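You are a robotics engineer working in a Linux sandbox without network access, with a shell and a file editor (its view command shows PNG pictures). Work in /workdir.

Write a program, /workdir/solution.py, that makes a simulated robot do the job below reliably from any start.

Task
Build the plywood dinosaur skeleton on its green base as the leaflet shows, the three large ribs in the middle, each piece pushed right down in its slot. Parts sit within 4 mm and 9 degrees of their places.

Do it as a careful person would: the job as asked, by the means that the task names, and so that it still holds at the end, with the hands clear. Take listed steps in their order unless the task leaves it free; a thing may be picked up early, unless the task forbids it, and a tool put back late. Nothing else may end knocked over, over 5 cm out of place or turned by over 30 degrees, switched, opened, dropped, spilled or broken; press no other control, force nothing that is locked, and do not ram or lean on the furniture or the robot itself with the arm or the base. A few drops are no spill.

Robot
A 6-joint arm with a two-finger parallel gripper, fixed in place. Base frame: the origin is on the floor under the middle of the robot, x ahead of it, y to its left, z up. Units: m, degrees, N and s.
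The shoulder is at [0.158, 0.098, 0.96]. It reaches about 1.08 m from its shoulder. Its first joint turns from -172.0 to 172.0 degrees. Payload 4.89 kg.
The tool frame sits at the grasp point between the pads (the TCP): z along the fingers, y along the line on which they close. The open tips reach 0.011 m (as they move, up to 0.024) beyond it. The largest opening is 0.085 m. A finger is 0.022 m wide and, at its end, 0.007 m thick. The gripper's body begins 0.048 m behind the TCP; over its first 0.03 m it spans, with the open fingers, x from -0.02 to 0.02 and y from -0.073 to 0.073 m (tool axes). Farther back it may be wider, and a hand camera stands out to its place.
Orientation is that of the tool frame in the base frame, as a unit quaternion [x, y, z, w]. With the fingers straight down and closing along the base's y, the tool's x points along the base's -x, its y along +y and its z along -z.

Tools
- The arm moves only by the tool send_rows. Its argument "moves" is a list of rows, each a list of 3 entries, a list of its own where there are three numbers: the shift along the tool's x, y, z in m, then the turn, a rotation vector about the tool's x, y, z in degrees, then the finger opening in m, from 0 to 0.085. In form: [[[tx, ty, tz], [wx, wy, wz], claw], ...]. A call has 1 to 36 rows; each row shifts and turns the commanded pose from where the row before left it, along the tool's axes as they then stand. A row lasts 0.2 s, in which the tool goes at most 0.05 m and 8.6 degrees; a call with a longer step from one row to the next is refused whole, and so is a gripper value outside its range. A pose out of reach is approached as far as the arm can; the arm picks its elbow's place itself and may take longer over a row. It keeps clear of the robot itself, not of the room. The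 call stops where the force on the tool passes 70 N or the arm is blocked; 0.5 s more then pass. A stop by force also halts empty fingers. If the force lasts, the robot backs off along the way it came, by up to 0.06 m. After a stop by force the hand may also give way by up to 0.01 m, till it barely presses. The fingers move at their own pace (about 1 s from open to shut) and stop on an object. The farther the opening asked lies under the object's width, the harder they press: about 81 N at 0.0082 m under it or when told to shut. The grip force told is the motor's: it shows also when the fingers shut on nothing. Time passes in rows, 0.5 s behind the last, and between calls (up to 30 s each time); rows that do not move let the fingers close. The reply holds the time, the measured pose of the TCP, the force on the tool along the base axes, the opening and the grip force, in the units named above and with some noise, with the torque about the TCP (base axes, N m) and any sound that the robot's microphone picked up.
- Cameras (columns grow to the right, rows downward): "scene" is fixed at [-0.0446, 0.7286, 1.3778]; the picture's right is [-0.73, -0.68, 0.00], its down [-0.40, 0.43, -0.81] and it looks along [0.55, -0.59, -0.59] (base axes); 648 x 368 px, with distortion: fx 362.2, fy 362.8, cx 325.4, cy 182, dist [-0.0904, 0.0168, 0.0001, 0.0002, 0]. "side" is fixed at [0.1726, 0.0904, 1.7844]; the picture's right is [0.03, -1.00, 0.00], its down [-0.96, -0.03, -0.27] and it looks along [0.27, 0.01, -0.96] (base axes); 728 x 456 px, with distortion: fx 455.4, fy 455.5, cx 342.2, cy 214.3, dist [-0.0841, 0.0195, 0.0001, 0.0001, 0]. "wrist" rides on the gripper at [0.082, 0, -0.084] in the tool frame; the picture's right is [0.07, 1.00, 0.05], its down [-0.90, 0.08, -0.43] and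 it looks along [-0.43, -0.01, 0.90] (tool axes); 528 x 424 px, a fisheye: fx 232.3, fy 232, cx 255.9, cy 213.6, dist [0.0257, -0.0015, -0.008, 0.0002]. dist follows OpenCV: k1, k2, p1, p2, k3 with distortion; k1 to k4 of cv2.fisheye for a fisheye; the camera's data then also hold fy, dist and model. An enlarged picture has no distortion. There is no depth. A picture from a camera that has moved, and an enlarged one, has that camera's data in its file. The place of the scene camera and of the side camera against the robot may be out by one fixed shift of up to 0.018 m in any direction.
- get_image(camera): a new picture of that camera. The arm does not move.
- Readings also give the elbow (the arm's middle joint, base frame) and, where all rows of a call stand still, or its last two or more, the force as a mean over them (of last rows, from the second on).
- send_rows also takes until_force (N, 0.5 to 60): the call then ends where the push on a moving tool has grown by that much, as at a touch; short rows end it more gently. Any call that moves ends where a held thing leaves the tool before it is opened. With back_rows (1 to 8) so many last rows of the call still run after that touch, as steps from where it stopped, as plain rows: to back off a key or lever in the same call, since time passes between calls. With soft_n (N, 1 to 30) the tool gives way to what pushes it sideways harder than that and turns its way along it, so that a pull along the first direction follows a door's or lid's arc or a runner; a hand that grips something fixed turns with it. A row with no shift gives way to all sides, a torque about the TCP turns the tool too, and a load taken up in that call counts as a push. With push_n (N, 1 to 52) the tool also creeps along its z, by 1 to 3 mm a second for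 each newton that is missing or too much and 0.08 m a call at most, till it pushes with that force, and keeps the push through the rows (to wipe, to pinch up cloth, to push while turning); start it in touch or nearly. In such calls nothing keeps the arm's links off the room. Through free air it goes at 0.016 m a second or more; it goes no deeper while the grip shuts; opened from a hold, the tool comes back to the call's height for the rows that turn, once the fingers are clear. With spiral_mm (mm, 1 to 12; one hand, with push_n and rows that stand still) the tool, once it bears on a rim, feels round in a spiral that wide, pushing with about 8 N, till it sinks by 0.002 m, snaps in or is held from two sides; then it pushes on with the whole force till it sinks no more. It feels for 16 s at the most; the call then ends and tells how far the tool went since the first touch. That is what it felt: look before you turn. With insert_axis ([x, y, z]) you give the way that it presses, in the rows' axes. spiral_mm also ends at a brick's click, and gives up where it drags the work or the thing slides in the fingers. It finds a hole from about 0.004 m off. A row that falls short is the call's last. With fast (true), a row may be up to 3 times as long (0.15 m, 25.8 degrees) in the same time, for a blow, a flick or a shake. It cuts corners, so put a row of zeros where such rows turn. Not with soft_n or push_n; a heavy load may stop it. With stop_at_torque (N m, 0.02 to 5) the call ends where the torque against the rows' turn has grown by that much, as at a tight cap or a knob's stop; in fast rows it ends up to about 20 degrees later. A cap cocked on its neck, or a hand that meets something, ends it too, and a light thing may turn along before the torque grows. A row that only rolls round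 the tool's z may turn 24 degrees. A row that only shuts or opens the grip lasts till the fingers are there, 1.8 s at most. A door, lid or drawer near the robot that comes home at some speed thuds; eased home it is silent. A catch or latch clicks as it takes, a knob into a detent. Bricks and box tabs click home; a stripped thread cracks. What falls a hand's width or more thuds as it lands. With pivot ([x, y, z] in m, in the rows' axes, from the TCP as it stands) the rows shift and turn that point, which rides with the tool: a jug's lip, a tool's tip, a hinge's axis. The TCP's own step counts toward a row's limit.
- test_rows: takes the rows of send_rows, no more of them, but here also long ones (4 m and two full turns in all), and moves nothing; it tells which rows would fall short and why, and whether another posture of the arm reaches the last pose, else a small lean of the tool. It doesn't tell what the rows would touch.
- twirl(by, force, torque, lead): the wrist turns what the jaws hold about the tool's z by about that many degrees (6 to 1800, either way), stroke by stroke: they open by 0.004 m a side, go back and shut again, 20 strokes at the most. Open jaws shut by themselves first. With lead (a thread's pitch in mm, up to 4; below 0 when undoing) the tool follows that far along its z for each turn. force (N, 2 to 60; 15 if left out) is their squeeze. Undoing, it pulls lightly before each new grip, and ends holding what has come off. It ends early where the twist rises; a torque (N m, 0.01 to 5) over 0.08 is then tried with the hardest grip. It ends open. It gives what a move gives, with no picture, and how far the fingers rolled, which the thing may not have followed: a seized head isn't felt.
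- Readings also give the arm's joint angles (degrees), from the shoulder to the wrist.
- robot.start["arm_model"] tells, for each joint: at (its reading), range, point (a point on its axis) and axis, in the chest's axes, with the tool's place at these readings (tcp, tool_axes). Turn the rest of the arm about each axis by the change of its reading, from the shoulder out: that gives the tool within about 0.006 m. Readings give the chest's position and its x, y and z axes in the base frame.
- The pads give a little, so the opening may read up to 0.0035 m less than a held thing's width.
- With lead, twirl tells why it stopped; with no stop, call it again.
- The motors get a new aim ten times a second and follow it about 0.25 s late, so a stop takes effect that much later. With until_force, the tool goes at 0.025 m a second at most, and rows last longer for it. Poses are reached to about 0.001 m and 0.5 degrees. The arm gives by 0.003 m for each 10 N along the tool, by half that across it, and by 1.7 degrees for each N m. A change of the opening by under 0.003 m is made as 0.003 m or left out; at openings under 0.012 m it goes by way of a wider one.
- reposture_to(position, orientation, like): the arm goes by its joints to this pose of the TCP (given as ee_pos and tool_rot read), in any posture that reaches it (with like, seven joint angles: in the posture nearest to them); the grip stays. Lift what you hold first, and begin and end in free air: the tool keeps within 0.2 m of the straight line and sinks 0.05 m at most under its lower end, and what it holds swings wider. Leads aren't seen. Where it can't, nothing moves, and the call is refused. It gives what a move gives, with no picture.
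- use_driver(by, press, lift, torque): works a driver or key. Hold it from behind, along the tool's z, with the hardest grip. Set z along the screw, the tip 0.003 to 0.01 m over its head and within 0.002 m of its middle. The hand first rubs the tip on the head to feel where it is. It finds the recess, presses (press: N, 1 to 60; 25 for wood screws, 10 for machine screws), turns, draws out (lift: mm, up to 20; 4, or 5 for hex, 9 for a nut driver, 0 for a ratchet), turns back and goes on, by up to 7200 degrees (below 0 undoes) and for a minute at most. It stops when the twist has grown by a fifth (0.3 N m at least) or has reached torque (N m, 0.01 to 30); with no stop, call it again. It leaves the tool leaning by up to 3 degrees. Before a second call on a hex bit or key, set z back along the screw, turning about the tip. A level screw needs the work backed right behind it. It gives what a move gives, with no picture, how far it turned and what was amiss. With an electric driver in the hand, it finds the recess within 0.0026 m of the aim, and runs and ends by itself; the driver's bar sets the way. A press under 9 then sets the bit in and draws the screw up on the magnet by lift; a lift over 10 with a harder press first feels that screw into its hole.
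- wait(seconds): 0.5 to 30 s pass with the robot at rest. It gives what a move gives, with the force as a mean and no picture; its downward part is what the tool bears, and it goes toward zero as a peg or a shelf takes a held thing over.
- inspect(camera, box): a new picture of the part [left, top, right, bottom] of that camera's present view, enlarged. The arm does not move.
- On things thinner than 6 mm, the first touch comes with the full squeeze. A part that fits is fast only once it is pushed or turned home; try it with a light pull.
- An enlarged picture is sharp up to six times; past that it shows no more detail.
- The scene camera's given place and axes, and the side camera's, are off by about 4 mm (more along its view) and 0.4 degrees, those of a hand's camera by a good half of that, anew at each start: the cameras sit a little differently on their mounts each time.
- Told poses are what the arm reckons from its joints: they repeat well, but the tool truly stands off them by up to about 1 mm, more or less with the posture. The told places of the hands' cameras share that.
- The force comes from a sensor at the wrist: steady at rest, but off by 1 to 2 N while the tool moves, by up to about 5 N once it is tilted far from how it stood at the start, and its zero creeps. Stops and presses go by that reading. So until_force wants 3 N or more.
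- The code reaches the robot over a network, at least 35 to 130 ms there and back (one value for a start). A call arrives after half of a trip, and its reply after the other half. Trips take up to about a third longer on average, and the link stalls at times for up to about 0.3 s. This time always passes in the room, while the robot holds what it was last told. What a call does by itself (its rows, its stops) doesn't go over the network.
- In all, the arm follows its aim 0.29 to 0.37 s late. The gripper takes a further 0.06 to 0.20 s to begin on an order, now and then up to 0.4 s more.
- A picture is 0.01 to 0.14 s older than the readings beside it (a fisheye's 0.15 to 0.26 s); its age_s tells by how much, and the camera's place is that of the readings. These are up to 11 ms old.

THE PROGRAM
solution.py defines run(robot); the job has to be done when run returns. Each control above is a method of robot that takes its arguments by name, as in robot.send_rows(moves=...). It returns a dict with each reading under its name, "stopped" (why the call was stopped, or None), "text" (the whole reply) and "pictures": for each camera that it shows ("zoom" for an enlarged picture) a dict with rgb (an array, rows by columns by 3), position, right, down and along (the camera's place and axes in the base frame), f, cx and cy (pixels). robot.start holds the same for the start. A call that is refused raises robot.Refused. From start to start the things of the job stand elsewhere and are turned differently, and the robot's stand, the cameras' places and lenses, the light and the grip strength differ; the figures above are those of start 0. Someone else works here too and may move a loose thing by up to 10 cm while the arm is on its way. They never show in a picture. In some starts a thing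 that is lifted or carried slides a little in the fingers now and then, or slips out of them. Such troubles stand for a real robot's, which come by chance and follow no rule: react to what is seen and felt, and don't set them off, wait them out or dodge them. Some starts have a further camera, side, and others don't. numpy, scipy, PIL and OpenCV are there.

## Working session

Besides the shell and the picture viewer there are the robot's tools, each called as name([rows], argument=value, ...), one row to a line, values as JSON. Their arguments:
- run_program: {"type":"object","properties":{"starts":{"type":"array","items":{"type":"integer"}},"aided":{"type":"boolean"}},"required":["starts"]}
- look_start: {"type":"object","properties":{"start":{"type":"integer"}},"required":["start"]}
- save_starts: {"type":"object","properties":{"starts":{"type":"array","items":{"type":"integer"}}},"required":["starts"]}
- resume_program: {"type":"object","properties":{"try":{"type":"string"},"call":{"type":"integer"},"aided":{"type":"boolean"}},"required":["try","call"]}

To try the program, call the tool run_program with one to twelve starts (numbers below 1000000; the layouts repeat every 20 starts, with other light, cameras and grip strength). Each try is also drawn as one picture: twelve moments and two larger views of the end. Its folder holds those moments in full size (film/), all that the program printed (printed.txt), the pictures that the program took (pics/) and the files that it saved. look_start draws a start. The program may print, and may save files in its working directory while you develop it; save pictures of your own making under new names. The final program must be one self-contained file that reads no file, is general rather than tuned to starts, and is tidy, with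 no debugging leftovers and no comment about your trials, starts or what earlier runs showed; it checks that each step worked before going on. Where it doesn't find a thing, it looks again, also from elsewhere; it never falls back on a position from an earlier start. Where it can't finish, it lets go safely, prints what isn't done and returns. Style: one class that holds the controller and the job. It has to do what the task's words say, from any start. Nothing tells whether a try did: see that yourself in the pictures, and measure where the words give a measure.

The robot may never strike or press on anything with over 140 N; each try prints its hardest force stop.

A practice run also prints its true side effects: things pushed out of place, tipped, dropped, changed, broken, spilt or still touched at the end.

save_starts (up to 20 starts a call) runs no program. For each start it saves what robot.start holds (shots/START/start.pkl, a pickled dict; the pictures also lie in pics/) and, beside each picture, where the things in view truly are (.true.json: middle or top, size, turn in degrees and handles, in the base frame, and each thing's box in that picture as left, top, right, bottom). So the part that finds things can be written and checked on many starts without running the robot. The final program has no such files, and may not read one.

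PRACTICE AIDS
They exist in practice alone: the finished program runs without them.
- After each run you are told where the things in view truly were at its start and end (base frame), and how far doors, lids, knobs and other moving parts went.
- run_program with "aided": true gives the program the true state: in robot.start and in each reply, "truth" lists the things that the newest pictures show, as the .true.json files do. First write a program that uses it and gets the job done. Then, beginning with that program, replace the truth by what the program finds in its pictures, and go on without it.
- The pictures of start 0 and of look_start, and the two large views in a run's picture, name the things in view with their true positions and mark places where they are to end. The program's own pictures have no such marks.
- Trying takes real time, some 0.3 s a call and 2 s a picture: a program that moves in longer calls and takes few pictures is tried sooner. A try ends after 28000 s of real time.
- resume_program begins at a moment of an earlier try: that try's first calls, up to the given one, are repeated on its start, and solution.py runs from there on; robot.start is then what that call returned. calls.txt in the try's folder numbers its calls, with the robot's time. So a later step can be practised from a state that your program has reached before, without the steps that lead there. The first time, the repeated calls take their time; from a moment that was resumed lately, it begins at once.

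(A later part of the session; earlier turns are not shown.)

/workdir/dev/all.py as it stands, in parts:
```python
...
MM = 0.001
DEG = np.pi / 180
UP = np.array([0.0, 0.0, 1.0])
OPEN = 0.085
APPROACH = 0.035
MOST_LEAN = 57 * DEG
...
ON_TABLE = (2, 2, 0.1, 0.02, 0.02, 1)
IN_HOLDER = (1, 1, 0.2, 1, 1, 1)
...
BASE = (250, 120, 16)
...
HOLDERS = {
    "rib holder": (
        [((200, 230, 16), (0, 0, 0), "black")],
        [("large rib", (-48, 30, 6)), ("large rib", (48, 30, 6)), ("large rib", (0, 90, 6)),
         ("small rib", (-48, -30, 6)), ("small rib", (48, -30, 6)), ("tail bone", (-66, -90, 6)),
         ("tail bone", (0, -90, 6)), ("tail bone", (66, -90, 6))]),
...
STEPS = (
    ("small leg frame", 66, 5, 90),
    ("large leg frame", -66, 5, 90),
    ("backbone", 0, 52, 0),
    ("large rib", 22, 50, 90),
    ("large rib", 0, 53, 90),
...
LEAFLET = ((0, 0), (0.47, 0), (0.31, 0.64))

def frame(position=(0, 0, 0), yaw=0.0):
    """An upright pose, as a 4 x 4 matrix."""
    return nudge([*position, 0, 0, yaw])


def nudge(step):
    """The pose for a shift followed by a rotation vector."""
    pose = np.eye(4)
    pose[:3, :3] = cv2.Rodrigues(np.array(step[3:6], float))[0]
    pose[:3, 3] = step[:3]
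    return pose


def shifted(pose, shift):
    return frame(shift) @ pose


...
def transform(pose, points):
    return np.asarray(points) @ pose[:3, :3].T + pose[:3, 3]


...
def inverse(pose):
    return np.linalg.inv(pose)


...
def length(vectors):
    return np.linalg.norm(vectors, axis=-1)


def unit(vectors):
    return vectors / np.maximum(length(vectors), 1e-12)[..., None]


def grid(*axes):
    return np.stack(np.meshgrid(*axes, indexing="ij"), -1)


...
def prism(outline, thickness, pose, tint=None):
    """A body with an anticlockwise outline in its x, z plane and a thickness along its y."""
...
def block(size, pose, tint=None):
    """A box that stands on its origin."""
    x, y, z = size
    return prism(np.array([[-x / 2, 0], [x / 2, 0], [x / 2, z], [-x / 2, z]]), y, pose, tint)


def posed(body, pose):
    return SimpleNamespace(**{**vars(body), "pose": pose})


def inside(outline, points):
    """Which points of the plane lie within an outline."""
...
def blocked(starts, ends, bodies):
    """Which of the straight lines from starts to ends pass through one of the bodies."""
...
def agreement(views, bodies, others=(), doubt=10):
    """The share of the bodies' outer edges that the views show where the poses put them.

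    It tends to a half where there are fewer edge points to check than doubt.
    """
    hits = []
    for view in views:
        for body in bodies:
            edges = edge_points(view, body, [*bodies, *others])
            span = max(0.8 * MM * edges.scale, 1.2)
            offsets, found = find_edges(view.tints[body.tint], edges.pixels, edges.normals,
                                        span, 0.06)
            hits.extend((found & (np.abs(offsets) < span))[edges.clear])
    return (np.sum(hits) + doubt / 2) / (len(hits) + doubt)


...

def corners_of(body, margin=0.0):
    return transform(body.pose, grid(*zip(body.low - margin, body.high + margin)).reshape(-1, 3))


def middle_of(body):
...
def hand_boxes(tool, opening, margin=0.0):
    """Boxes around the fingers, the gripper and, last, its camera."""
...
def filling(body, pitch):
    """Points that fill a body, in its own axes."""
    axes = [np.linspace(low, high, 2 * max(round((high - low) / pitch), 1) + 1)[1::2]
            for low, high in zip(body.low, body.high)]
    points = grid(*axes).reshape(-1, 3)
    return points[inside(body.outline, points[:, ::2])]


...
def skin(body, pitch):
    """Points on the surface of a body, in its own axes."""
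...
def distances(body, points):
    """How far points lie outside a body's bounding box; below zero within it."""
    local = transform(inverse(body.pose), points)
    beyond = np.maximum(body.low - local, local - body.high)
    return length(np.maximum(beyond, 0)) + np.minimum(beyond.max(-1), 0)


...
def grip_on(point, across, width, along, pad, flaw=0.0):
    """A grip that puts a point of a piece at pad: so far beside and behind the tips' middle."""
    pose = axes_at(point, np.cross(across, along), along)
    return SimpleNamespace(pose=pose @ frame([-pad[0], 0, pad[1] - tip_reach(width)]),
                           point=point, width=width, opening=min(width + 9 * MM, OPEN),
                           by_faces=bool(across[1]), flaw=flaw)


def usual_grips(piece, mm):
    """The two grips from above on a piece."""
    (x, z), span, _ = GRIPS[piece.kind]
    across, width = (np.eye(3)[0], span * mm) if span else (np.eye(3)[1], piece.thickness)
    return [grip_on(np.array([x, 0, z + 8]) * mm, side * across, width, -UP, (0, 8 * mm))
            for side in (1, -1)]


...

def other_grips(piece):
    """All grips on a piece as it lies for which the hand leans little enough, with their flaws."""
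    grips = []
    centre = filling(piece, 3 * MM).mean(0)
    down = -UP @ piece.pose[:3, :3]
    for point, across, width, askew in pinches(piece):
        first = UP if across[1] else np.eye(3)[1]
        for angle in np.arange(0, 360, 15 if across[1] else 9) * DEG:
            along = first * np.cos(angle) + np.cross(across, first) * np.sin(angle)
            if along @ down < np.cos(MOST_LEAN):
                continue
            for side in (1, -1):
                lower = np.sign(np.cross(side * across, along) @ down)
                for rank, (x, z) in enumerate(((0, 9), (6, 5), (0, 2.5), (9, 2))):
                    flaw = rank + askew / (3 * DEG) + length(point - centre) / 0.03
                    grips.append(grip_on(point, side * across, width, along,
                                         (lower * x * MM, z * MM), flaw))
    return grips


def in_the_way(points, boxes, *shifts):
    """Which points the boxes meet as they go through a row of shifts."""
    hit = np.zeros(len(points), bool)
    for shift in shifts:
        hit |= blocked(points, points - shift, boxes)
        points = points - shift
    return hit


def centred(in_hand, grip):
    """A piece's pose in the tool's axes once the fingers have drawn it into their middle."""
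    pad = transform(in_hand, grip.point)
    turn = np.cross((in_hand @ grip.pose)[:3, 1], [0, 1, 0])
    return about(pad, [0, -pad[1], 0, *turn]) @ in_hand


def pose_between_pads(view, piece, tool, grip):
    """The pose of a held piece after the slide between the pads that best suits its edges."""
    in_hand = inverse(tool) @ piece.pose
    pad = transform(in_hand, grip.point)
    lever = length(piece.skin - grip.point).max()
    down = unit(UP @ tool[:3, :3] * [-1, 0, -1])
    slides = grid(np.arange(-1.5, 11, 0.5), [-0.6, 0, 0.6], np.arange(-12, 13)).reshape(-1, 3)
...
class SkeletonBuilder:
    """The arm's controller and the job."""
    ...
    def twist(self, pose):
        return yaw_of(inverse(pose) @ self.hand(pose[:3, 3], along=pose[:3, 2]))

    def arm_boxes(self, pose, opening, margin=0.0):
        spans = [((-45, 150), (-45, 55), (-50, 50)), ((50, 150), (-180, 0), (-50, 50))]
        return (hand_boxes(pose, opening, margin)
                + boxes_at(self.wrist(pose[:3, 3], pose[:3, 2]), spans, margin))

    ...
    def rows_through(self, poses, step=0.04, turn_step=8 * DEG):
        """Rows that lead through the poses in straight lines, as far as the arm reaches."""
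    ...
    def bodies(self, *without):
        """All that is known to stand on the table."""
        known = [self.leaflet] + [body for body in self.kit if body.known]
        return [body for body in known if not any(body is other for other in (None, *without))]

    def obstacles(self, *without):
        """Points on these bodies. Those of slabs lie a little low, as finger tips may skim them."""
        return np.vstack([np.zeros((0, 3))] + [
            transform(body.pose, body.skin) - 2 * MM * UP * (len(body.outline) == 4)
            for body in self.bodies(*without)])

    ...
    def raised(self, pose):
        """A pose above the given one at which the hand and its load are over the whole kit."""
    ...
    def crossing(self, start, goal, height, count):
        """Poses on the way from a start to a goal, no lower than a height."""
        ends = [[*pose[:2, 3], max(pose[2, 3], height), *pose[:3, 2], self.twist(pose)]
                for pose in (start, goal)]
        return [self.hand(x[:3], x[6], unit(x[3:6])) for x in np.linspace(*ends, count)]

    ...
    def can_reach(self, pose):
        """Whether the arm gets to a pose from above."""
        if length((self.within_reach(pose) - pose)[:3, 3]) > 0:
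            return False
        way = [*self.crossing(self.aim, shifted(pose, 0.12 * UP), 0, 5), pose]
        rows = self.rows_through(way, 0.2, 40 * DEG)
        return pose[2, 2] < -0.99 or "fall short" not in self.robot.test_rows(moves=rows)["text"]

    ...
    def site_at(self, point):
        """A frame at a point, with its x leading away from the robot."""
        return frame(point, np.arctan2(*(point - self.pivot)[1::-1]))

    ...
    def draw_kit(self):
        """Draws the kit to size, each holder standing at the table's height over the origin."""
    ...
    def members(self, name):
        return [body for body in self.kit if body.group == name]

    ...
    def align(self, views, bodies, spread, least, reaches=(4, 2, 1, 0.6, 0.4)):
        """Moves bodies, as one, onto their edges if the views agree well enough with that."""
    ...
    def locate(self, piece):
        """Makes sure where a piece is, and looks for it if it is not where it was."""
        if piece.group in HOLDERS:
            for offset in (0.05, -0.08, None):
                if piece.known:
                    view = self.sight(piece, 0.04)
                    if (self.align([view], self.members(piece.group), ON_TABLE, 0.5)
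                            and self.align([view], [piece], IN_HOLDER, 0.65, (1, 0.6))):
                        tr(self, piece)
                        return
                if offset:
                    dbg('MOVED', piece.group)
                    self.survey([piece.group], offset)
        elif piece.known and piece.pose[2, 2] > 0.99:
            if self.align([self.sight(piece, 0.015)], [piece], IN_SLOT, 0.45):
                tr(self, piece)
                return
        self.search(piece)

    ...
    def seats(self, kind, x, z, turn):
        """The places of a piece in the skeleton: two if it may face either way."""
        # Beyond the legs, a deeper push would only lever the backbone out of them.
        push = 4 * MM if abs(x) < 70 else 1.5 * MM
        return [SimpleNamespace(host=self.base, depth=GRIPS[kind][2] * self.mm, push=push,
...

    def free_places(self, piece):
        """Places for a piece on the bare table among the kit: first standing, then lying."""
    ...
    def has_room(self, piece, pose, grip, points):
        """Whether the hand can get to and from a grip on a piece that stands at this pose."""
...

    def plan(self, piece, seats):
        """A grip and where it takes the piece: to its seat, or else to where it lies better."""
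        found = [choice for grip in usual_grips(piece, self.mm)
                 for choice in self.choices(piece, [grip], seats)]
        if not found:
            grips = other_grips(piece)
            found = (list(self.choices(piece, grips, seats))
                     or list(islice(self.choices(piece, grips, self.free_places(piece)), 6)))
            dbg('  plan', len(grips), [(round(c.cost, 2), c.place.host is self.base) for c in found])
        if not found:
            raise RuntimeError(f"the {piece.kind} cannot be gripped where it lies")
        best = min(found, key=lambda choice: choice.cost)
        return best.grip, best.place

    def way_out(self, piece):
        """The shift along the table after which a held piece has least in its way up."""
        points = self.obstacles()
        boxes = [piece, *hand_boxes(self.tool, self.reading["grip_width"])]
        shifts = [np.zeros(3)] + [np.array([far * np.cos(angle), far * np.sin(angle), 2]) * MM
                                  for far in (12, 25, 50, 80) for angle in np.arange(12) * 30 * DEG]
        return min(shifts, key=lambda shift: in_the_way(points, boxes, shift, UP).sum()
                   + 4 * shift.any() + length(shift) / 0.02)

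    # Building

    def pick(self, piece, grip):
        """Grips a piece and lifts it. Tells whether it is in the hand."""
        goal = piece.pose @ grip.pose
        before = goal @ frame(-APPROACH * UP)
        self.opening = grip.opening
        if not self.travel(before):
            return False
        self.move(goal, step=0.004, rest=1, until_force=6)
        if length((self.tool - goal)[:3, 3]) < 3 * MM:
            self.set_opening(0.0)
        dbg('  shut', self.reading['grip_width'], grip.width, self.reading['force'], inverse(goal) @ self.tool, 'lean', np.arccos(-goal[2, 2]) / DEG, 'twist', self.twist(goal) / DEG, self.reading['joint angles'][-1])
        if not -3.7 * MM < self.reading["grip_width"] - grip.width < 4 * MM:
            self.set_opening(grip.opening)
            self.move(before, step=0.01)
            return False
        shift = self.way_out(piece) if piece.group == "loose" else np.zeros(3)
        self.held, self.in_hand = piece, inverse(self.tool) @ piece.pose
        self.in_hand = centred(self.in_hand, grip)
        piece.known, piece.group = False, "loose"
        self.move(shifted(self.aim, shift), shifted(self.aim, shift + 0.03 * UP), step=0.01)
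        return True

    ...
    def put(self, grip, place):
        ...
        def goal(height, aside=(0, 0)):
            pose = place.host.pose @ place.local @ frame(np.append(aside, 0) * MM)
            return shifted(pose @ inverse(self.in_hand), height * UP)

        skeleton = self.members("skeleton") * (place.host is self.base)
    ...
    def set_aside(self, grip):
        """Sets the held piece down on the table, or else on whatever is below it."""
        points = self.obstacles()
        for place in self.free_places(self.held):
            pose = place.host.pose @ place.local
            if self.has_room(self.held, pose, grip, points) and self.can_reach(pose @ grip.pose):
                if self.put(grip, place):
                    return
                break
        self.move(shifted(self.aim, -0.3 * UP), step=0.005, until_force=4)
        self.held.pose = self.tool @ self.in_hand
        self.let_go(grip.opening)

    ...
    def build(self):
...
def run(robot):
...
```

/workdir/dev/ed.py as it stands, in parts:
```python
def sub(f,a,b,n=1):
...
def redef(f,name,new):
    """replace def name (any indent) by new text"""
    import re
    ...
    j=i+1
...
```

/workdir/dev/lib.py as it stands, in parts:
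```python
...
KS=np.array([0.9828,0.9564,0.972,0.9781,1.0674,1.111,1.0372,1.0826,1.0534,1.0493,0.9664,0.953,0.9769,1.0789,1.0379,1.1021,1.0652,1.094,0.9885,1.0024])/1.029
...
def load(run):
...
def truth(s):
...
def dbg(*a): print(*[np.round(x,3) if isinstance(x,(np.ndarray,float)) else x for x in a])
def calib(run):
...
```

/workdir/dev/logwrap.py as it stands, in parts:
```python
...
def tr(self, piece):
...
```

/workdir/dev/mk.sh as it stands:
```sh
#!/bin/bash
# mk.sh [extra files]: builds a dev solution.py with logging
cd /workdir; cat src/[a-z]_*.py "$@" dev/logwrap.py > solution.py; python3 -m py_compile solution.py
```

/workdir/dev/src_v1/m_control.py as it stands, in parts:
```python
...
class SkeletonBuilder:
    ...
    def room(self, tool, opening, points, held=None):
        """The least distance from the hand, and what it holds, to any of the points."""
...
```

View /workdir/dev/a.png

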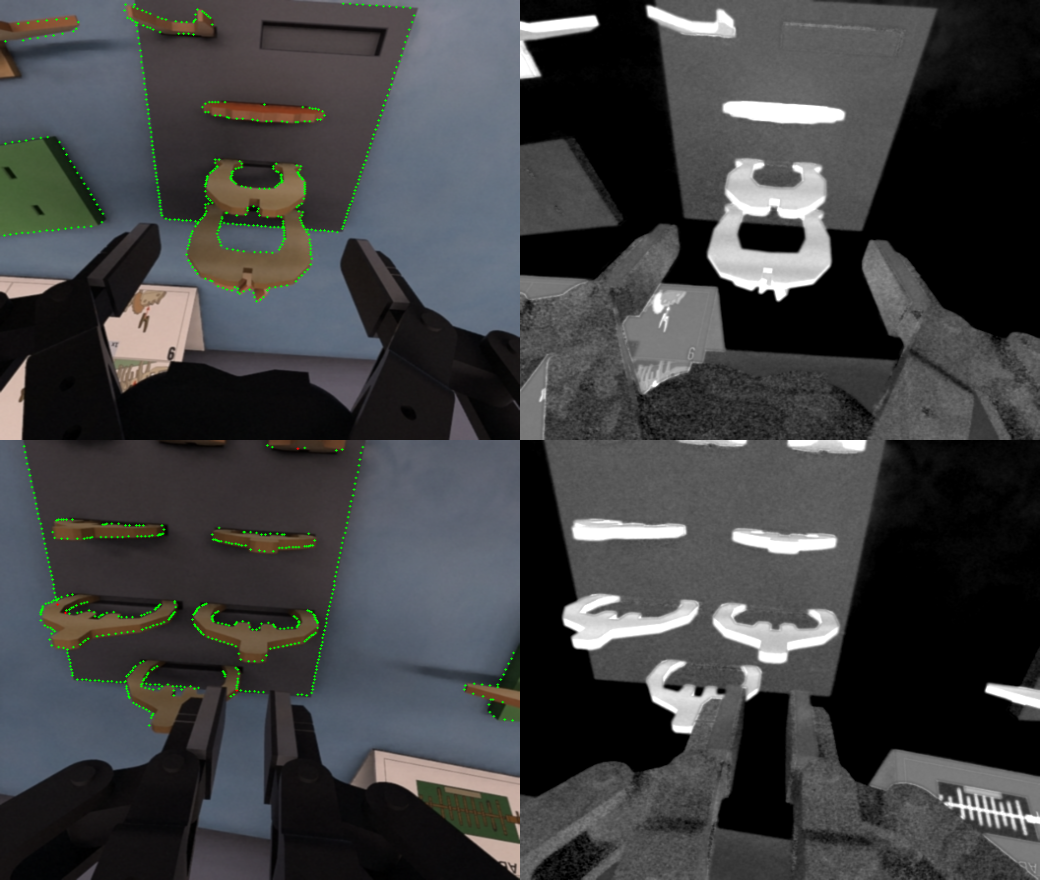

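```bash
cd /workdir/dev && python3 - <<'E'
from ed import *
sub('c_vision','span = max(0.8 * MM * edges.scale, 1.2)','span = 0.6 * MM * edges.scale + 1')
sub('n_find','''                    if (self.align([view], self.members(piece.group), ON_TABLE, 0.5)
                            and self.align([view], [piece], IN_HOLDER, 0.65, (1, 0.6))):
                        tr(self, piece)
                        return
''','''                    if self.align([view], self.members(piece.group), ON_TABLE, 0.6):
                        if self.align([view], [piece], IN_HOLDER, 0.55, (1, 0.6)):
                            tr(self, piece)
                            return
                        break
''')
redef('p_job','way_out','''
    def way_out(self, piece):
        """The shift along the table after which a gripped piece has least in its way up."""
        points = self.obstacles(piece)
        points = points[points[:, 2] > self.site[2, 3] + 20 * self.mm]
        boxes = [piece, *hand_boxes(self.tool, self.reading["grip_width"])]
        if piece.pose[2, 2] > 0.9 or in_the_way(points, boxes, UP).sum() < 12:
            return np.zeros(3)
        shifts = [np.array([far * np.cos(angle), far * np.sin(angle), 2]) * MM
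                  for far in (0, 12, 25, 50, 80) for angle in np.arange(0, 360, 30) * DEG]
        return min(shifts, key=lambda shift: in_the_way(points, boxes, shift, UP).sum()
                   + length(shift) / 0.01)
''')
sub('p_job','''        shift = self.way_out(piece) if piece.group == "loose" else np.zeros(3)
''','''        shift = self.way_out(piece)
        if shift.any(): dbg('  way out', shift * 1000)
''')
sub('p_job','''        self.held, self.in_hand = piece, inverse(self.tool) @ piece.pose
        self.in_hand = centred(self.in_hand, grip)
''','''        self.held, self.in_hand = piece, centred(inverse(self.tool) @ piece.pose, grip)
''')
E
cat >> lib.py <<'E'
class Fake:
    Refused=KeyError
    def __init__(s,start): s.start=start; s.log=[]
    def test_rows(s,**k): return {'text':''}
def fake(s):
    """builder with the kit of start s as laid out"""
    st=pickle.load(open(f'/workdir/shots/{s}/start.pkl','rb')); B=SkeletonBuilder(Fake(st)); B.mm=KS[s%20]*MM
    T=truth(s)
    for c in('scene','wrist','side'):
        try: T+=json.load(open(f'/workdir/shots/{s%20+20}/pics/000_{c}.true.json'))['things']
        except FileNotFoundError: pass
    get=lambda n:next(t for t in T if t['name']==n)
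    t=get('skeleton base'); B.base=block(np.array(BASE)*B.mm,frame(np.array(t['centre'])-8*B.mm*UP,(t['yaw']+180)*DEG),'green'); B.site=B.site_at(B.base.pose[:3,3]); B.draw_kit()
    for g,n in (('rib holder',)*2,('leg holder',)*2,('backbone holder','dinosaur backbone'),('table','dinosaur skull')):
        t=get(n)
        for b in B.members(g): b.pose=frame([*t['centre'][:2],0],(t['yaw']+180)*DEG)@b.drawn; b.known=True
    t=get('leaflet'); w=0.41; B.leaflet=prism(np.array(LEAFLET)*w,w,frame([*t['centre'][:2],B.site[2,3]],(t['yaw']+90)*DEG)@frame([-0.088,0,0]),'white')
    return B
E
cat > t14.py <<'E'
from lib import *
B=fake(13)
for kind,x,z,turn in STEPS:
    p=next(b for b in B.kit if b.kind==kind and b.group!='skeleton'); seats=B.seats(kind,x,z,turn)
    flat=[B.table.pose@q.local for q in B.free_places(p) if abs((B.table.pose@q.local)[2,2])<0.5]
    res=[]
    for pose in [flat[i] for i in np.random.default_rng(0).choice(len(flat),min(3,len(flat)))]:
        p.pose=pose; t=time.time(); _d=dbg; dbg=lambda *a:None
        try:
            g,pl=B.plan(p,seats); res.append(f"{'seat' if pl.host is B.base else 'up' if (B.table.pose@pl.local)[2,2]>.9 else 'flat'} w{g.width*1e3:.0f} at{(g.point[::2]*1e3).round()} l{np.arccos(-(pose@g.pose)[2,2])/DEG:.0f} f{g.flaw:.1f}")
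        except RuntimeError: res.append('NONE')
        res[-1]+=f' {time.time()-t:.0f}s'; dbg=_d
    print(kind,len(flat),res,flush=True)
    p.pose=B.base.pose@seats[0].local; p.group='skeleton'
E
timeout 550 python3 t14.py
```

```text
Traceback (most recent call last):
  File "/workdir/dev/t14.py", line 2, in <module>
    B=fake(13)
  File "/workdir/dev/lib.py", line 67, in fake
    t=get(n)
  File "/workdir/dev/lib.py", line 64, in <lambda>
    get=lambda n:next(t for t in T if t['name']==n)
                 ~~~~^^^^^^^^^^^^^^^^^^^^^^^^^^^^^^
StopIteration
```

```bash
cd /workdir/dev && python3 - <<'E'
from lib import *
ok=[]
for s in range(20):
    try: fake(s); ok.append(s)
    except StopIteration: pass
print(ok)
E
sed -i 's/B=fake(13)/B=fake(int(sys.argv[1]))/' t14.py; timeout 550 python3 t14.py 8
```

```text
[]Traceback (most recent call last):
  File "/workdir/dev/t14.py", line 2, in <module>
    B=fake(int(sys.argv[1]))
  File "/workdir/dev/lib.py", line 67, in fake
    t=get(n)
  File "/workdir/dev/lib.py", line 64, in <lambda>
    get=lambda n:next(t for t in T if t['name']==n)
                 ~~~~^^^^^^^^^^^^^^^^^^^^^^^^^^^^^^
StopIteration
```

```bash
cd /workdir/dev && python3 - <<'E'
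from lib import *
import collections
print(collections.Counter(n for s in range(20) for n in {t['name'] for t in truth(s)}))
E
```

```text
Counter({'dinosaur skull': 20, 'horn piece': 20, 'dinosaur backbone': 20, 'large rib': 20, 'small rib': 20, 'tail bone': 20, 'large leg frame': 20, 'small leg frame': 20, 'neck frill': 20, 'backbone holder': 12, 'rib holder': 8, 'skeleton base': 8, 'leg holder': 5, 'leaflet': 2})
```

```bash
cd /workdir/dev && python3 - <<'E'
s=open('lib.py').read()
s=s[:s.index('def fake(s)')]+'''def fake(run):
    """builder with the kit as surveyed in a run"""
    import re
    s=int(run.split('start')[1]); c=calib(run); l=open(f'/workdir/runs/{run}/dbg.txt').read().split('\\n')
    def pose(name):
        n=[float(x) for x in re.findall(r'-?\\d+\\.?\\d*',next(x for x in l if x.startswith(name)).split('<')[1])]; return nudge([*np.array(n[:3])*MM,*np.array(n[3:6])*DEG])
    B=SkeletonBuilder(Fake(pickle.load(open(f'/workdir/shots/{s%40}/start.pkl','rb')))); B.mm=c.k*MM; B.paper=c.paper; B.correction=c.corr
    B.base=block(np.array(BASE)*B.mm,c.base,'green'); B.site=B.site_at(B.base.pose[:3,3]); B.draw_kit()
    for g in HOLDERS:
        for b in B.members(g): b.pose=pose(g)@b.drawn; b.known=True
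    w=float(next(x for x in l if x.startswith('leaflet')).split()[1]); B.leaflet=prism(np.array(LEAFLET)*w,w,pose('leaflet'),'white')
    return B
'''
open('lib.py','w').write(s)
E
sed -i 's/B=fake(int(sys.argv\[1\]))/B=fake(sys.argv[1])/' t14.py; timeout 570 python3 t14.py 016_start13
```

```text
  plan 3016 [(np.float64(11.19), True), (np.float64(11.24), True)]
  plan 3016 [(np.float64(3.36), False), (np.float64(3.42), False), (np.float64(3.49), False), (np.float64(3.57), False), (np.float64(3.66), False), (np.float64(3.75), False)]
  plan 3016 [(np.float64(3.53), False), (np.float64(3.44), False), (np.float64(3.34), False), (np.float64(3.43), False), (np.float64(3.25), False), (np.float64(3.21), False)]
small leg frame 160 ['seat w79 at[ 0. 60.] l36 f3.6 1s', 'flat w79 at[ 0. 60.] l0 f2.6 11s', 'flat w79 at[ 0. 60.] l0 f2.6 11s']
  plan 2496 [(np.float64(14.14), True)]
  plan 2496 [(np.float64(13.84), True)]
  plan 2496 [(np.float64(5.9), False), (np.float64(6.03), False), (np.float64(6.12), False), (np.float64(6.22), False), (np.float64(6.32), False), (np.float64(6.34), False)]
large leg frame 91 ['seat w25 at[-39.  82.] l45 f6.4 7s', 'seat w21 at[42. 58.] l36 f6.2 12s', 'flat w20 at[41. 52.] l0 f5.3 10s']
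  plan 3328 [(np.float64(4.35), False)]
  plan 3328 [(np.float64(4.35), False)]
backbone 2 ['flat w29 at[-13.  66.] l0 f3.2 3s', 'flat w29 at[-13.  66.] l0 f3.2 3s']
  plan 1768 [(np.float64(11.86), True), (np.float64(11.85), True)]
  plan 1768 [(np.float64(11.36), False), (np.float64(11.62), False), (np.float64(11.8), False), (np.float64(11.24), False), (np.float64(11.83), False), (np.float64(11.59), False)]
  plan 1768 [(np.float64(4.16), False), (np.float64(4.22), False), (np.float64(4.3), False), (np.float64(4.38), False), (np.float64(4.46), False), (np.float64(4.56), False)]
large rib 182 ['seat w15 at[ 0. 92.] l45 f4.3 1s', 'up w10 at[-37.  36.] l36 f4.4 18s', 'flat w10 at[37. 31.] l0 f3.4 7s']
  plan 1768 [(np.float64(11.86), True), (np.float64(11.86), True)]
  plan 1768 [(np.float64(11.36), False), (np.float64(11.62), False), (np.float64(11.8), False), (np.float64(11.24), False), (np.float64(11.83), False), (np.float64(11.59), False)]
  plan 1768 [(np.float64(4.16), False), (np.float64(4.22), False), (np.float64(4.3), False), (np.float64(4.38), False), (np.float64(4.46), False), (np.float64(4.56), False)]
large rib 182 ['seat w15 at[ 0. 92.] l45 f4.3 1s', 'up w10 at[-37.  36.] l36 f4.4 20s', 'flat w10 at[37. 31.] l0 f3.4 7s']
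  plan 1768 [(np.float64(11.85), True), (np.float64(11.87), True)]
  plan 1768 [(np.float64(11.68), False), (np.float64(11.48), False), (np.float64(11.35), False), (np.float64(11.87), False), (np.float64(11.71), False), (np.float64(11.51), False)]
  plan 1768 [(np.float64(4.16), False), (np.float64(4.22), False), (np.float64(4.3), False), (np.float64(4.38), False), (np.float64(4.46), False), (np.float64(4.56), False)]
large rib 182 ['seat w15 at[ 0. 92.] l45 f4.3 1s', 'up w10 at[-37.  36.] l36 f4.4 9s', 'flat w10 at[37. 31.] l0 f3.4 7s']
  plan 1768 [(np.float64(2.94), False), (np.float64(2.92), False), (np.float64(3.05), False), (np.float64(3.12), False), (np.float64(3.21), False), (np.float64(3.3), False)]
  plan 1768 [(np.float64(11.29), True)]
  plan 1768 [(np.float64(2.82), False), (np.float64(2.78), False), (np.float64(2.95), False), (np.float64(3.03), False), (np.float64(3.13), False), (np.float64(3.23), False)]
small rib 266 ['flat w65 at[ 0. 27.] l0 f2.4 5s', 'seat w15 at[ 0. 68.] l45 f4.0 6s', 'flat w65 at[ 0. 27.] l0 f2.4 5s']
  plan 1768 [(np.float64(2.94), False), (np.float64(2.92), False), (np.float64(3.05), False), (np.float64(3.12), False), (np.float64(3.21), False), (np.float64(3.3), False)]
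  plan 1768 [(np.float64(11.41), True), (np.float64(11.31), True)]
  plan 1768 [(np.float64(2.82), False), (np.float64(2.78), False), (np.float64(2.95), False), (np.float64(3.03), False), (np.float64(3.13), False), (np.float64(3.23), False)]
small rib 266 ['flat w65 at[ 0. 27.] l0 f2.4 5s', 'seat w15 at[ 0. 68.] l45 f4.0 3s', 'flat w65 at[ 0. 27.] l0 f2.4 5s']
  plan 104 [(np.float64(7.06), False), (np.float64(7.35), False), (np.float64(7.03), False), (np.float64(7.03), False), (np.float64(7.16), False), (np.float64(7.06), False)]
  plan 104 [(np.float64(6.92), False), (np.float64(7.26), False), (np.float64(7.04), False), (np.float64(6.93), False), (np.float64(6.81), False), (np.float64(6.69), False)]
  plan 104 [(np.float64(6.9), False), (np.float64(6.57), False), (np.float64(6.47), False), (np.float64(6.46), False), (np.float64(6.78), False), (np.float64(6.89), False)]
tail bone 310 ['flat w26 at[0. 4.] l9 f6.1 1s', 'flat w26 at[0. 4.] l9 f6.1 2s', 'flat w26 at[0. 4.] l9 f6.1 1s']
  plan 104 [(np.float64(7.06), False), (np.float64(7.35), False), (np.float64(7.03), False), (np.float64(7.03), False), (np.float64(7.16), False), (np.float64(7.06), False)]
  plan 104 [(np.float64(6.92), False), (np.float64(7.26), False), (np.float64(7.04), False), (np.float64(6.93), False), (np.float64(6.81), False), (np.float64(6.69), False)]
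  plan 104 [(np.float64(6.9), False), (np.float64(6.57), False), (np.float64(6.47), False), (np.float64(6.46), False), (np.float64(6.78), False), (np.float64(6.89), False)]
tail bone 310 ['flat w26 at[0. 4.] l9 f6.1 1s', 'flat w26 at[0. 4.] l9 f6.1 2s', 'flat w26 at[0. 4.] l9 f6.1 1s']
  plan 104 [(np.float64(7.06), False), (np.float64(7.35), False), (np.float64(7.03), False), (np.float64(7.03), False), (np.float64(7.16), False), (np.float64(7.06), False)]
  plan 104 [(np.float64(6.92), False), (np.float64(7.26), False), (np.float64(7.04), False), (np.float64(6.93), False), (np.float64(6.81), False), (np.float64(6.69), False)]
  plan 104 [(np.float64(6.9), False), (np.float64(6.57), False), (np.float64(6.47), False), (np.float64(6.46), False), (np.float64(6.78), False), (np.float64(6.89), False)]
tail bone 310 ['flat w26 at[0. 4.] l9 f6.1 1s', 'flat w26 at[0. 4.] l9 f6.1 1s', 'flat w26 at[0. 4.] l9 f6.1 1s']
  plan 520 [(np.float64(6.01), False), (np.float64(5.88), False), (np.float64(6.08), False), (np.float64(5.97), False), (np.float64(5.86), False), (np.float64(5.75), False)]
  plan 520 [(np.float64(14.03), True)]
  plan 520 [(np.float64(5.26), False), (np.float64(5.17), False), (np.float64(5.19), False), (np.float64(5.3), False), (np.float64(5.41), False), (np.float64(5.52), False)]
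neck frill 196 ['flat w79 at[-16.  39.] l0 f5.1 2s', 'seat w73 at[ 0. 60.] l45 f6.5 1s', 'flat w79 at[-16.  39.] l0 f5.1 2s']
  plan 832 [(np.float64(1.57), False), (np.float64(1.55), False), (np.float64(1.56), False), (np.float64(1.59), False), (np.float64(1.64), False), (np.float64(1.7), False)]
  plan 832 [(np.float64(11.05), False), (np.float64(11.14), False), (np.float64(11.23), False), (np.float64(11.31), False), (np.float64(11.39), False), (np.float64(11.1), False)]
  plan 832 [(np.float64(1.32), False), (np.float64(1.29), False), (np.float64(1.31), False), (np.float64(1.36), False), (np.float64(1.43), False), (np.float64(1.52), False)]
skull 324 ['flat w48 at[-19.  24.] l0 f1.0 3s', 'up w72 at[-10.  35.] l54 f3.4 10s', 'flat w48 at[-19.  24.] l0 f1.0 3s']
  plan 2184 [(np.float64(3.79), False), (np.float64(3.99), False), (np.float64(4.1), False), (np.float64(4.22), False), (np.float64(4.33), False), (np.float64(4.45), False)]
  plan 2184 [(np.float64(4.57), False), (np.float64(4.35), False), (np.float64(4.65), False), (np.float64(4.71), False), (np.float64(4.78), False), (np.float64(3.91), False)]
  plan 2184 [(np.float64(4.22), False), (np.float64(4.3), False), (np.float64(4.37), False), (np.float64(4.45), False), (np.float64(4.53), False), (np.float64(4.62), False)]
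horn piece 362 ['flat w50 at[-0. 36.] l0 f3.6 7s', 'flat w50 at[-0. 36.] l0 f3.6 5s', 'flat w50 at[-0. 36.] l0 f3.6 8s']
```

```bash
cd /workdir/dev && python3 - <<'E'
from ed import *
redef('e_grips','pinches','''
def rim_contacts(piece):
    """Where a pad can touch the rim of a piece: points, normals, and how unsure the touch is."""
    corners = np.insert(piece.outline, 1, 0, axis=1)
    following = np.roll(corners, -1, axis=0)
    normals = unit(np.cross([0, 1, 0], following - corners))
    found = []
    for a, b, normal, before in zip(corners, following, normals, np.roll(normals, 1, axis=0)):
        for point in np.linspace(a, b, 2 * int(length(b - a) / (2 * MM)) + 1)[2:-2]:
            found.append((point, normal, 2 * MM / min(length(point - a), length(point - b))))
        bend = np.arctan2(np.cross(normal, before)[1], normal @ before)
        for angle in np.arange(4 * DEG, bend, 8 * DEG):
            found.append((a, transform(nudge([0, 0, 0, 0, angle, 0]), normal), 1.5 + bend))
    return [np.array(column) for column in zip(*found)]


def pinches(piece):
    """Where two fingers can hold a piece: middle, direction, width, and how unsure the hold is."""
    flat = np.unique(filling(piece, 9 * MM)[:, ::2], axis=0)
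    for offset in np.array([[1, 1], [1, -1], [-1, 1], [-1, -1]]) * 2.5 * MM:
        flat = flat[inside(piece.outline, flat + offset)]
    found = [(np.insert(point, 1, 0), np.eye(3)[1], piece.thickness, 0.0) for point in flat]

    points, normals, doubts = rim_contacts(piece)
    a, b = np.triu_indices(len(points), 1)
    chords, across = points[b] - points[a], unit(normals[b] - normals[a])
    widths = (chords * across).sum(1)
    askew = np.arcsin(np.minimum(length(normals[a] + normals[b]) / 2, 1))
    offset = length(np.cross(chords, across)) / (0.6 * MM + 0.03 * np.abs(widths))
    flaws = askew / (3 * DEG) + offset + doubts[a] + doubts[b]
    good = np.flatnonzero((offset < 1) & (askew < 13 * DEG) & (widths > 5 * MM)
                          & (widths < OPEN - 7 * MM))
    taken = np.zeros((0, 2, 3))
    for i in good[np.argsort(flaws[good])]:
        ends = points[[a[i], b[i]]]
        if (length(taken - ends).max(1) > 4.5 * MM).all():
            taken = np.vstack([taken, [ends]])
            found.append((ends.mean(0), across[i] * [1, 0, 1], widths[i], flaws[i]))
    return found
''')
redef('e_grips','other_grips','''
def other_grips(piece):
    """All grips on a piece, from any side, with their flaws."""
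    grips = []
    centre = filling(piece, 3 * MM).mean(0)
    for point, across, width, doubt in pinches(piece):
        first = UP if across[1] else np.eye(3)[1]
        for angle, side in product(np.arange(0, 360, 15 if across[1] else 9) * DEG, (1, -1)):
            along = first * np.cos(angle) + np.cross(across, first) * np.sin(angle)
            leading = np.sign(np.cross(side * across, along) @ first * (along @ first))
            for rank, (x, z) in enumerate(((0, 9), (6, 5), (0, 2.5), (9, 2))):
                flaw = rank + doubt + length(point - centre) / 0.03
                grips.append(grip_on(point, side * across, width, along,
                                     (leading * x * MM, z * MM), flaw))
    return grips
''')
redef('p_job','free_places','''
    def free_places(self, piece, rolls):
        """Places on the bare table among the kit for a piece that is rolled by these angles."""
        points = self.obstacles(piece)
        feet = points[points[:, 2] < self.site[2, 3] + 0.01, :2]
        hull = cv2.convexHull(np.float32(feet))[:, 0]
        spots = grid(*(np.arange(low, high, 0.01) for low, high in zip(hull.min(0), hull.max(0))))
        spots = spots.reshape(-1, 2)[inside(hull, spots.reshape(-1, 2))]
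        crowd = cKDTree(points[:, :2])
        chosen, places = [], []
        for spot in spots[np.argsort(-crowd.query(spots)[0])]:
            if len(chosen) < 16 and all(length(spot - other) > 0.035 for other in chosen):
                chosen.append(spot)
        for spot, roll, yaw in product(chosen, rolls, range(0, 360, 20)):
            pose = (frame([*spot, 0], yaw * DEG) @ nudge([0, 0, 0, roll * DEG, 0, 0])
                    @ frame(-piece.middle))
            surface = transform(pose, piece.skin)
            pose = shifted(pose, (self.site[2, 3] - surface[:, 2].min()) * UP)
            shadow = surface[::7, :2]
            if crowd.query(shadow)[0].min() > 0.012 and inside(hull, shadow).mean() > 0.7:
                places.append(SimpleNamespace(host=self.table, depth=0.0, push=8 * MM,
                                              local=inverse(self.table.pose) @ pose))
        return places
''')
redef('p_job','choices','''
    def choices(self, piece, grips, places, fits):
        """The places that the piece can be brought to, each with the best grip for that.

        fits(pose, grip) tells whether the hand has room.
        """
        alongs = np.array([grip.pose[:3, 2] for grip in grips])
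        flaws = np.array([grip.flaw for grip in grips])
        for place in places:
            ends = np.array([piece.pose, place.host.pose @ place.local])
            leans = np.arccos(np.clip(-alongs @ ends[:, 2, :3].T, -1, 1))
            costs = flaws + ((leans / (25 * DEG)) ** 2).sum(1)
            usable = np.flatnonzero((leans.max(1) < MOST_LEAN) & np.isfinite(flaws))
            for index in usable[np.argsort(costs[usable])]:
                grip = grips[index]
                tools = ends @ grip.pose
                if not fits(ends[0], grip):
                    flaws[index] = np.inf
                elif fits(ends[1], grip):
                    if not self.can_reach(tools[0]):
                        flaws[index] = np.inf
                    elif self.can_reach(tools[1]):
                        cost = costs[index] + length([self.twist(tool) for tool in tools]) / 3
                        yield SimpleNamespace(grip=grip, place=place, pose=ends[1], cost=cost)
                        break
''')
redef('p_job','plan','''
    def plan(self, piece, seats):
        """A grip and where it takes the piece: to its seat, or else to where it lies better."""
        points, verdicts = self.obstacles(piece), {}

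        def fits(pose, grip):
            key = pose.tobytes(), grip.pose.tobytes()
            if key not in verdicts:
                verdicts[key] = self.has_room(piece, pose, grip, points)
            return verdicts[key]

        def onward(body):
            return (list(self.choices(body, grips, seats, fits))
                    or list(islice(self.choices(body, grips, stands, fits), 4)))

        found = [choice for grip in usual_grips(piece, self.mm)
                 for choice in self.choices(piece, [grip], seats, fits)]
        if not found:
            grips = other_grips(piece)
            stands = self.free_places(piece, [0] * (piece.kind != "backbone"))[:54]
            found = onward(piece)
        if not found:
            for choice in self.choices(piece, grips, self.free_places(piece, [90, -90]), fits):
                choice.cost += min([50] + [way.cost for way in onward(posed(piece, choice.pose))])
                found.append(choice)
                if sum(choice.cost < 50 for choice in found) == 5:
                    break
        if not found:
            raise RuntimeError(f"the {piece.kind} cannot be gripped where it lies")
        best = min(found, key=lambda choice: choice.cost)
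        if best.grip.flaw: dbg('  plan', describe(self, piece, best))
        return best.grip, best.place
''')
sub('p_job','self.free_places(self.held):','self.free_places(self.held, [0]) + self.free_places(self.held, [90, -90]):')
d='''def describe(B,p,c):
    g=c.grip
    return f"{'seat' if c.place.host is B.base else 'up' if c.pose[2,2]>.9 else 'flat'} w{g.width*1e3:.0f} at{(g.point[::2]*1e3).round().astype(int)} l{np.arccos(min(-(p.pose@g.pose)[2,2],1))/DEG:.0f}/{np.arccos(min(-(c.pose@g.pose)[2,2],1))/DEG:.0f} f{g.flaw:.1f} c{c.cost:.0f}"
'''
open('logwrap.py','a').write(d); open('lib.py','a').write(d)
E
cat > t14.py <<'E'
from lib import *
import lib
B=fake(sys.argv[1]); done=set(); res=[]
lib.dbg=lambda *a:res.append(a[1])
for kind,x,z,turn in STEPS:
    p=next(b for b in B.kit if b.kind==kind and b.group!='skeleton'); seats=B.seats(kind,x,z,turn)
    if x not in(22,-22,44,-118,-142):
        flat=[B.table.pose@q.local for q in B.free_places(p,[90,-90])]
        res.clear()
        for pose in [flat[i] for i in np.random.default_rng(1).choice(len(flat),min(3,len(flat)))] if flat else []:
            p.pose=pose; t=time.time()
            try: g,pl=B.plan(p,seats)
            except RuntimeError: res.append('NONE')
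            res[-1]+=f' {time.time()-t:.0f}s'
        print(kind,len(flat),res,flush=True)
    p.pose=B.base.pose@seats[0].local; p.group='skeleton'
E
timeout 570 python3 t14.py 016_start13
```

```text
small leg frame 156 ['seat w16 at[30 47] l45/45 f6.6 c14 3s', 'seat w13 at[-29  37] l36/54 f7.2 c15 14s', 'seat w16 at[-30  47] l45/45 f6.6 c14 3s']
large leg frame 88 ['flat w18 at[-41  44] l0/0 f5.9 c21 77s', 'seat w18 at[41 44] l36/54 f6.9 c14 7s', 'flat w34 at[  8 108] l0/0 f5.0 c20 73s']
backbone 2 ['seat w19 at[137  44] l45/45 f8.0 c15 5s', 'flat w29 at[-13  66] l0/0 f4.1 c54 8s']
large rib 192 ['flat w10 at[37 30] l0/0 f4.0 c17 67s', 'up w10 at[37 30] l45/45 f5.0 c12 17s', 'up w10 at[37 36] l45/45 f5.3 c12 20s']
small rib 240 ['seat w15 at[ 0 70] l45/45 f4.6 c12 3s', 'up w10 at[27 21] l36/54 f5.0 c13 18s', 'up w65 at[ 0 27] l36/54 f8.4 c16 10s']
tail bone 274 ['seat w44 at[ 0 18] l45/45 f4.4 c12 3s', 'flat w44 at[ 0 18] l0/0 f3.4 c16 20s', 'seat w44 at[ 0 18] l36/54 f4.4 c12 4s']
neck frill 212 ['seat w73 at[ 0 61] l45/45 f7.2 c15 3s', 'flat w73 at[17 34] l9/9 f7.2 c22 15s', 'seat w73 at[ 0 61] l45/45 f7.2 c15 3s']
skull 288 ['up w73 at[-10  34] l45/45 f4.9 c12 5s', 'flat w49 at[-27  24] l0/0 f1.6 c13 45s', 'flat w49 at[-27  24] l0/0 f1.6 c13 52s']
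```

```bash
cd /workdir/dev && python3 - <<'E'
from ed import *
redef('e_grips','in_the_way','''
def in_the_way(points, boxes, *shifts):
    """How many points each of the boxes meets as it goes through a row of shifts."""
    stations = np.cumsum([np.zeros(3), *shifts], axis=0)
    for box in boxes:
        swept = (corners_of(box)[:, None] + stations).reshape(-1, 3)
        near = points
        for axis, (low, high) in enumerate(zip(swept.min(0), swept.max(0))):
            near = near[(near[:, axis] > low) & (near[:, axis] < high)]
        yield len(near) and np.any([blocked(near - a, near - b, [box])
                                    for a, b in zip(stations, stations[1:])], axis=0).sum()


def can_hold(piece, grip, floor):
    """Whether the hand gets to a grip on a piece without meeting the piece or the floor."""
    tool = piece.pose @ grip.pose
    if min(corners_of(box)[:, 2].min() for box in hand_boxes(tool, grip.width)) < floor - 0.6 * MM:
        return False
    own, back = transform(piece.pose, piece.skin), -APPROACH * tool[:3, 2]
    return not (any(in_the_way(own, hand_boxes(tool, grip.width + 2.5 * MM), back))
                or any(in_the_way(own, hand_boxes(tool, grip.opening, 1.2 * MM), back, UP)))
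''')
redef('c_vision','corners_of','''
def corners_of(body, margin=0.0):
    return transform(body.pose, np.where(CUBE, body.high + margin, body.low - margin))
''')
sub('a_head','OPEN = 0.085','CUBE = np.array(list(product((False, True), repeat=3)))\nOPEN = 0.085')
redef('p_job','has_room','''
    def has_room(self, tool, grip, points):
        """Whether the arm can get to and from a grip at this pose, among the given points."""
        if -tool[2, 2] < np.cos(MOST_LEAN) or abs(self.twist(tool)) > 166 * DEG:
            return False
        shut = hand_boxes(tool, grip.width)
        spread = self.arm_boxes(tool, grip.opening, 1.2 * MM)
        corners = np.vstack([corners_of(box) for box in shut + spread[-2:]])
        slabs = [self.table] + [body for body in self.bodies() if len(body.outline) == 4]
        return not (any(distances(slab, corners).min() < -0.6 * MM for slab in slabs)
                    or any(in_the_way(points, spread, -APPROACH * tool[:3, 2], UP))
                    or any(in_the_way(points, spread + [shut[0], shut[4]], UP)))
''')
sub('p_job','''            key = pose.tobytes(), grip.pose.tobytes()
            if key not in verdicts:
                verdicts[key] = self.has_room(piece, pose, grip, points)
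            return verdicts[key]
''','''            lying, here = (id(grip), pose[2].tobytes()), (id(grip), pose.tobytes())
            if lying not in verdicts:
                verdicts[lying] = can_hold(posed(piece, pose), grip, self.site[2, 3])
            if verdicts[lying] and here not in verdicts:
                verdicts[here] = self.has_room(pose @ grip.pose, grip, points)
            return verdicts[lying] and verdicts[here]
''')
sub('p_job','''        found = [choice for grip in usual_grips(piece, self.mm)
                 for choice in self.choices(piece, [grip], seats, fits)]
''','''        usual = usual_grips(piece, self.mm)
        found = [choice for grip in usual for choice in self.choices(piece, [grip], seats, fits)]
''')
sub('p_job','in_the_way(points, boxes, UP).sum() < 12','sum(in_the_way(points, boxes, UP)) < 12')
sub('p_job','in_the_way(points, boxes, shift, UP).sum()','sum(in_the_way(points, boxes, shift, UP))')
sub('p_job','''            pose = place.host.pose @ place.local
            if self.has_room(self.held, pose, grip, points) and self.can_reach(pose @ grip.pose):
''','''            piece = posed(self.held, place.host.pose @ place.local)
            if (can_hold(piece, grip, self.site[2, 3])
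                    and self.has_room(piece.pose @ grip.pose, grip, points)
                    and self.can_reach(piece.pose @ grip.pose)):
''')
sub('p_job','''        for spot, roll, yaw in product(chosen, rolls, range(0, 360, 20)):
            pose = (frame([*spot, 0], yaw * DEG) @ nudge([0, 0, 0, roll * DEG, 0, 0])
                    @ frame(-piece.middle))
            surface = transform(pose, piece.skin)
            pose = shifted(pose, (self.site[2, 3] - surface[:, 2].min()) * UP)
            shadow = surface[::7, :2]
''','''        rests = [nudge([0, 0, 0, roll * DEG, 0, 0]) @ frame(-piece.middle) for roll in rolls]
        for spot, rest, yaw in product(chosen, rests, range(0, 360, 20)):
            height = self.site[2, 3] - transform(rest, piece.starts)[:, 2].min()
            pose = frame([*spot, height], yaw * DEG) @ rest
            shadow = transform(pose, piece.skin[::7])[:, :2]
''')
redef('c_vision','frame','''
def frame(position=(0, 0, 0), yaw=0.0):
    """An upright pose, as a 4 x 4 matrix."""
    (x, y, z), cos, sin = position, np.cos(yaw), np.sin(yaw)
    return np.array([[cos, -sin, 0, x], [sin, cos, 0, y], [0, 0, 1, z], [0, 0, 0, 1]])
''')
E
timeout 570 python3 -m cProfile -o prof.out t14.py 016_start13; python3 -c "
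import pstats; pstats.Stats('prof.out').sort_stats('cumtime').print_stats(14)" | tail -18 | cut -c1-130
```

```text
small leg frame 156 ['seat w16 at[30 47] l45/45 f6.6 c14 4s', 'seat w13 at[-29  37] l36/54 f7.2 c15 5s', 'seat w16 at[-30  47] l45/45 f6.6 c14 4s']
large leg frame 88 ['flat w18 at[-41  44] l0/0 f5.9 c21 8s', 'seat w18 at[41 44] l36/54 f6.9 c14 4s', 'flat w34 at[  8 108] l0/0 f5.0 c20 8s']
backbone 2 ['seat w19 at[137  44] l45/45 f8.0 c15 7s', 'flat w29 at[-13  66] l0/0 f4.1 c54 8s']
large rib 192 ['flat w10 at[37 30] l0/0 f4.0 c17 8s', 'up w10 at[37 30] l45/45 f5.0 c12 4s', 'up w10 at[37 36] l45/45 f5.3 c12 4s']
small rib 240 ['seat w15 at[ 0 70] l45/45 f4.6 c12 5s', 'up w10 at[27 21] l36/54 f5.0 c13 5s', 'up w65 at[ 0 27] l36/54 f8.4 c16 5s']
tail bone 274 ['seat w44 at[ 0 18] l45/45 f4.4 c12 2s', 'flat w44 at[ 0 18] l0/0 f3.4 c16 3s', 'seat w44 at[ 0 18] l36/54 f4.4 c12 1s']
neck frill 212 ['seat w73 at[ 0 61] l45/45 f7.2 c15 3s', 'flat w73 at[17 34] l9/9 f7.2 c22 4s', 'seat w73 at[ 0 61] l45/45 f7.2 c15 3s']
skull 288 ['up w73 at[-10  34] l45/45 f4.9 c12 3s', 'flat w49 at[-27  24] l0/0 f1.6 c13 6s', 'flat w49 at[-27  24] l0/0 f1.6 c13 6s']
horn piece 314 ['seat w48 at[ 0 48] l45/45 f5.8 c13 2s', 'flat w48 at[ 0 48] l0/0 f4.8 c18 6s', 'flat w48 at[ 0 48] l0/0 f4.8 c18 6s']

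   ncalls  tottime  percall  cumtime  percall filename:lineno(function)
    414/1    0.004    0.000  125.839  125.839 {built-in method builtins.exec}
        1    0.145    0.145  125.839  125.839 t14.py:1(<module>)
       26    0.006    0.000  122.456    4.710 /workdir/dev/all.py:1319(plan)
       26    3.234    0.124   75.802    2.915 /workdir/dev/all.py:790(other_grips)
   589236    2.444    0.000   56.465    0.000 /workdir/dev/all.py:734(grip_on)
      434    2.167    0.005   40.096    0.092 /workdir/dev/all.py:1294(choices)
      105    0.005    0.000   37.956    0.361 /workdir/dev/all.py:1331(onward)
   109180    0.306    0.000   31.307    0.000 /workdir/dev/all.py:1323(fits)
   625909    1.462    0.000   28.327    0.000 /workdir/dev/all.py:162(axes_at)
     7328    0.236    0.000   23.469    0.003 /workdir/dev/all.py:1282(has_room)
   166063    0.136    0.000   22.698    0.000 {built-in method builtins.any}
```

```bash
cd /workdir/dev && cat >> logwrap.py <<'E'
_states=[]
def _snap(name):
    f=getattr(SkeletonBuilder,name)
    def g(self,piece,*a):
        if piece.group=='loose' or name=='search':
            _states.append((len(self.robot.log),name,[b is piece for b in self.kit].index(True),_pk.dumps({k:v for k,v in vars(self).items() if k not in('robot','lens','reading')}|{'reading':{k:v for k,v in self.reading.items() if k!='pictures'}})))
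            _pk.dump(_states,open('states.pkl','wb'))
        return f(self,piece,*a)
    setattr(SkeletonBuilder,name,g)
_snap('search'); _snap('plan')
E
cat > drop.py <<'E'

DROP = lambda n, kind: True
class Dropper(SkeletonBuilder):
    n = 0
    def put(self, grip, place):
        if not self.armed:
            return super().put(grip, place)
        self.armed = False
        goal = self.raised(place.host.pose @ place.local @ inverse(self.in_hand))
        rows = self.rows_through(self.crossing(self.aim, goal, goal[2, 3], 5))
        k = int(self.rng.integers(2, 11)) if self.rng.random() < 0.75 else int(self.rng.integers(5, len(rows)))
        k = min(k, len(rows) - 1, 32)
        rows = rows[:k + 3]
        for r in rows[k:]: r[2] = float(min(grip.width + 0.02, OPEN))
        self.held.pose, self.held = self.held.pose, None
        self.reading = self.robot.send_rows(moves=rows)
        self.piece.pose = self.tool @ self.in_hand
        self.aim = self.tool
        dbg('DROPPED', k, len(self.robot.log))
        raise InterruptedError
    def pick(self, piece, grip):
        self.piece = piece
        return super().pick(piece, grip)
    def add(self, kind, *a):
        self.n += 1
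        if self.n == 1: self.rng = np.random.default_rng(int(self.mm * 1e9) % 1000)
        self.armed = DROP(self.n, kind)
        try:
            super().add(kind, *a)
        except RuntimeError as e:
            dbg('FAILED', e, len(self.robot.log)); print('FAILED', self.n, e)
            self.piece.kind += ' lost'
            if self.n <= 3 or kind == 'skull': raise
def print(*a, _p=print):
    if 'slipped' not in str(a[0]): _p(*a)
def run(robot):
    Dropper(robot).build()
E
cat >> lib.py <<'E'
def state(run,call,name=None):
    """builder and piece at the last search/plan at or before call"""
    S=[s for s in pickle.load(open(f'/workdir/runs/{run}/states.pkl','rb')) if s[0]<=call and name in(None,s[1])][-1]
    B=SkeletonBuilder(Fake(pickle.load(open(f'/workdir/shots/{int(run.split("start")[1])%40}/start.pkl','rb')))); vars(B).update(pickle.loads(S[3]))
    return B,B.kit[S[2]]
E
cd .. && dev/mk.sh dev/drop.py
```

```text
(no output)
```

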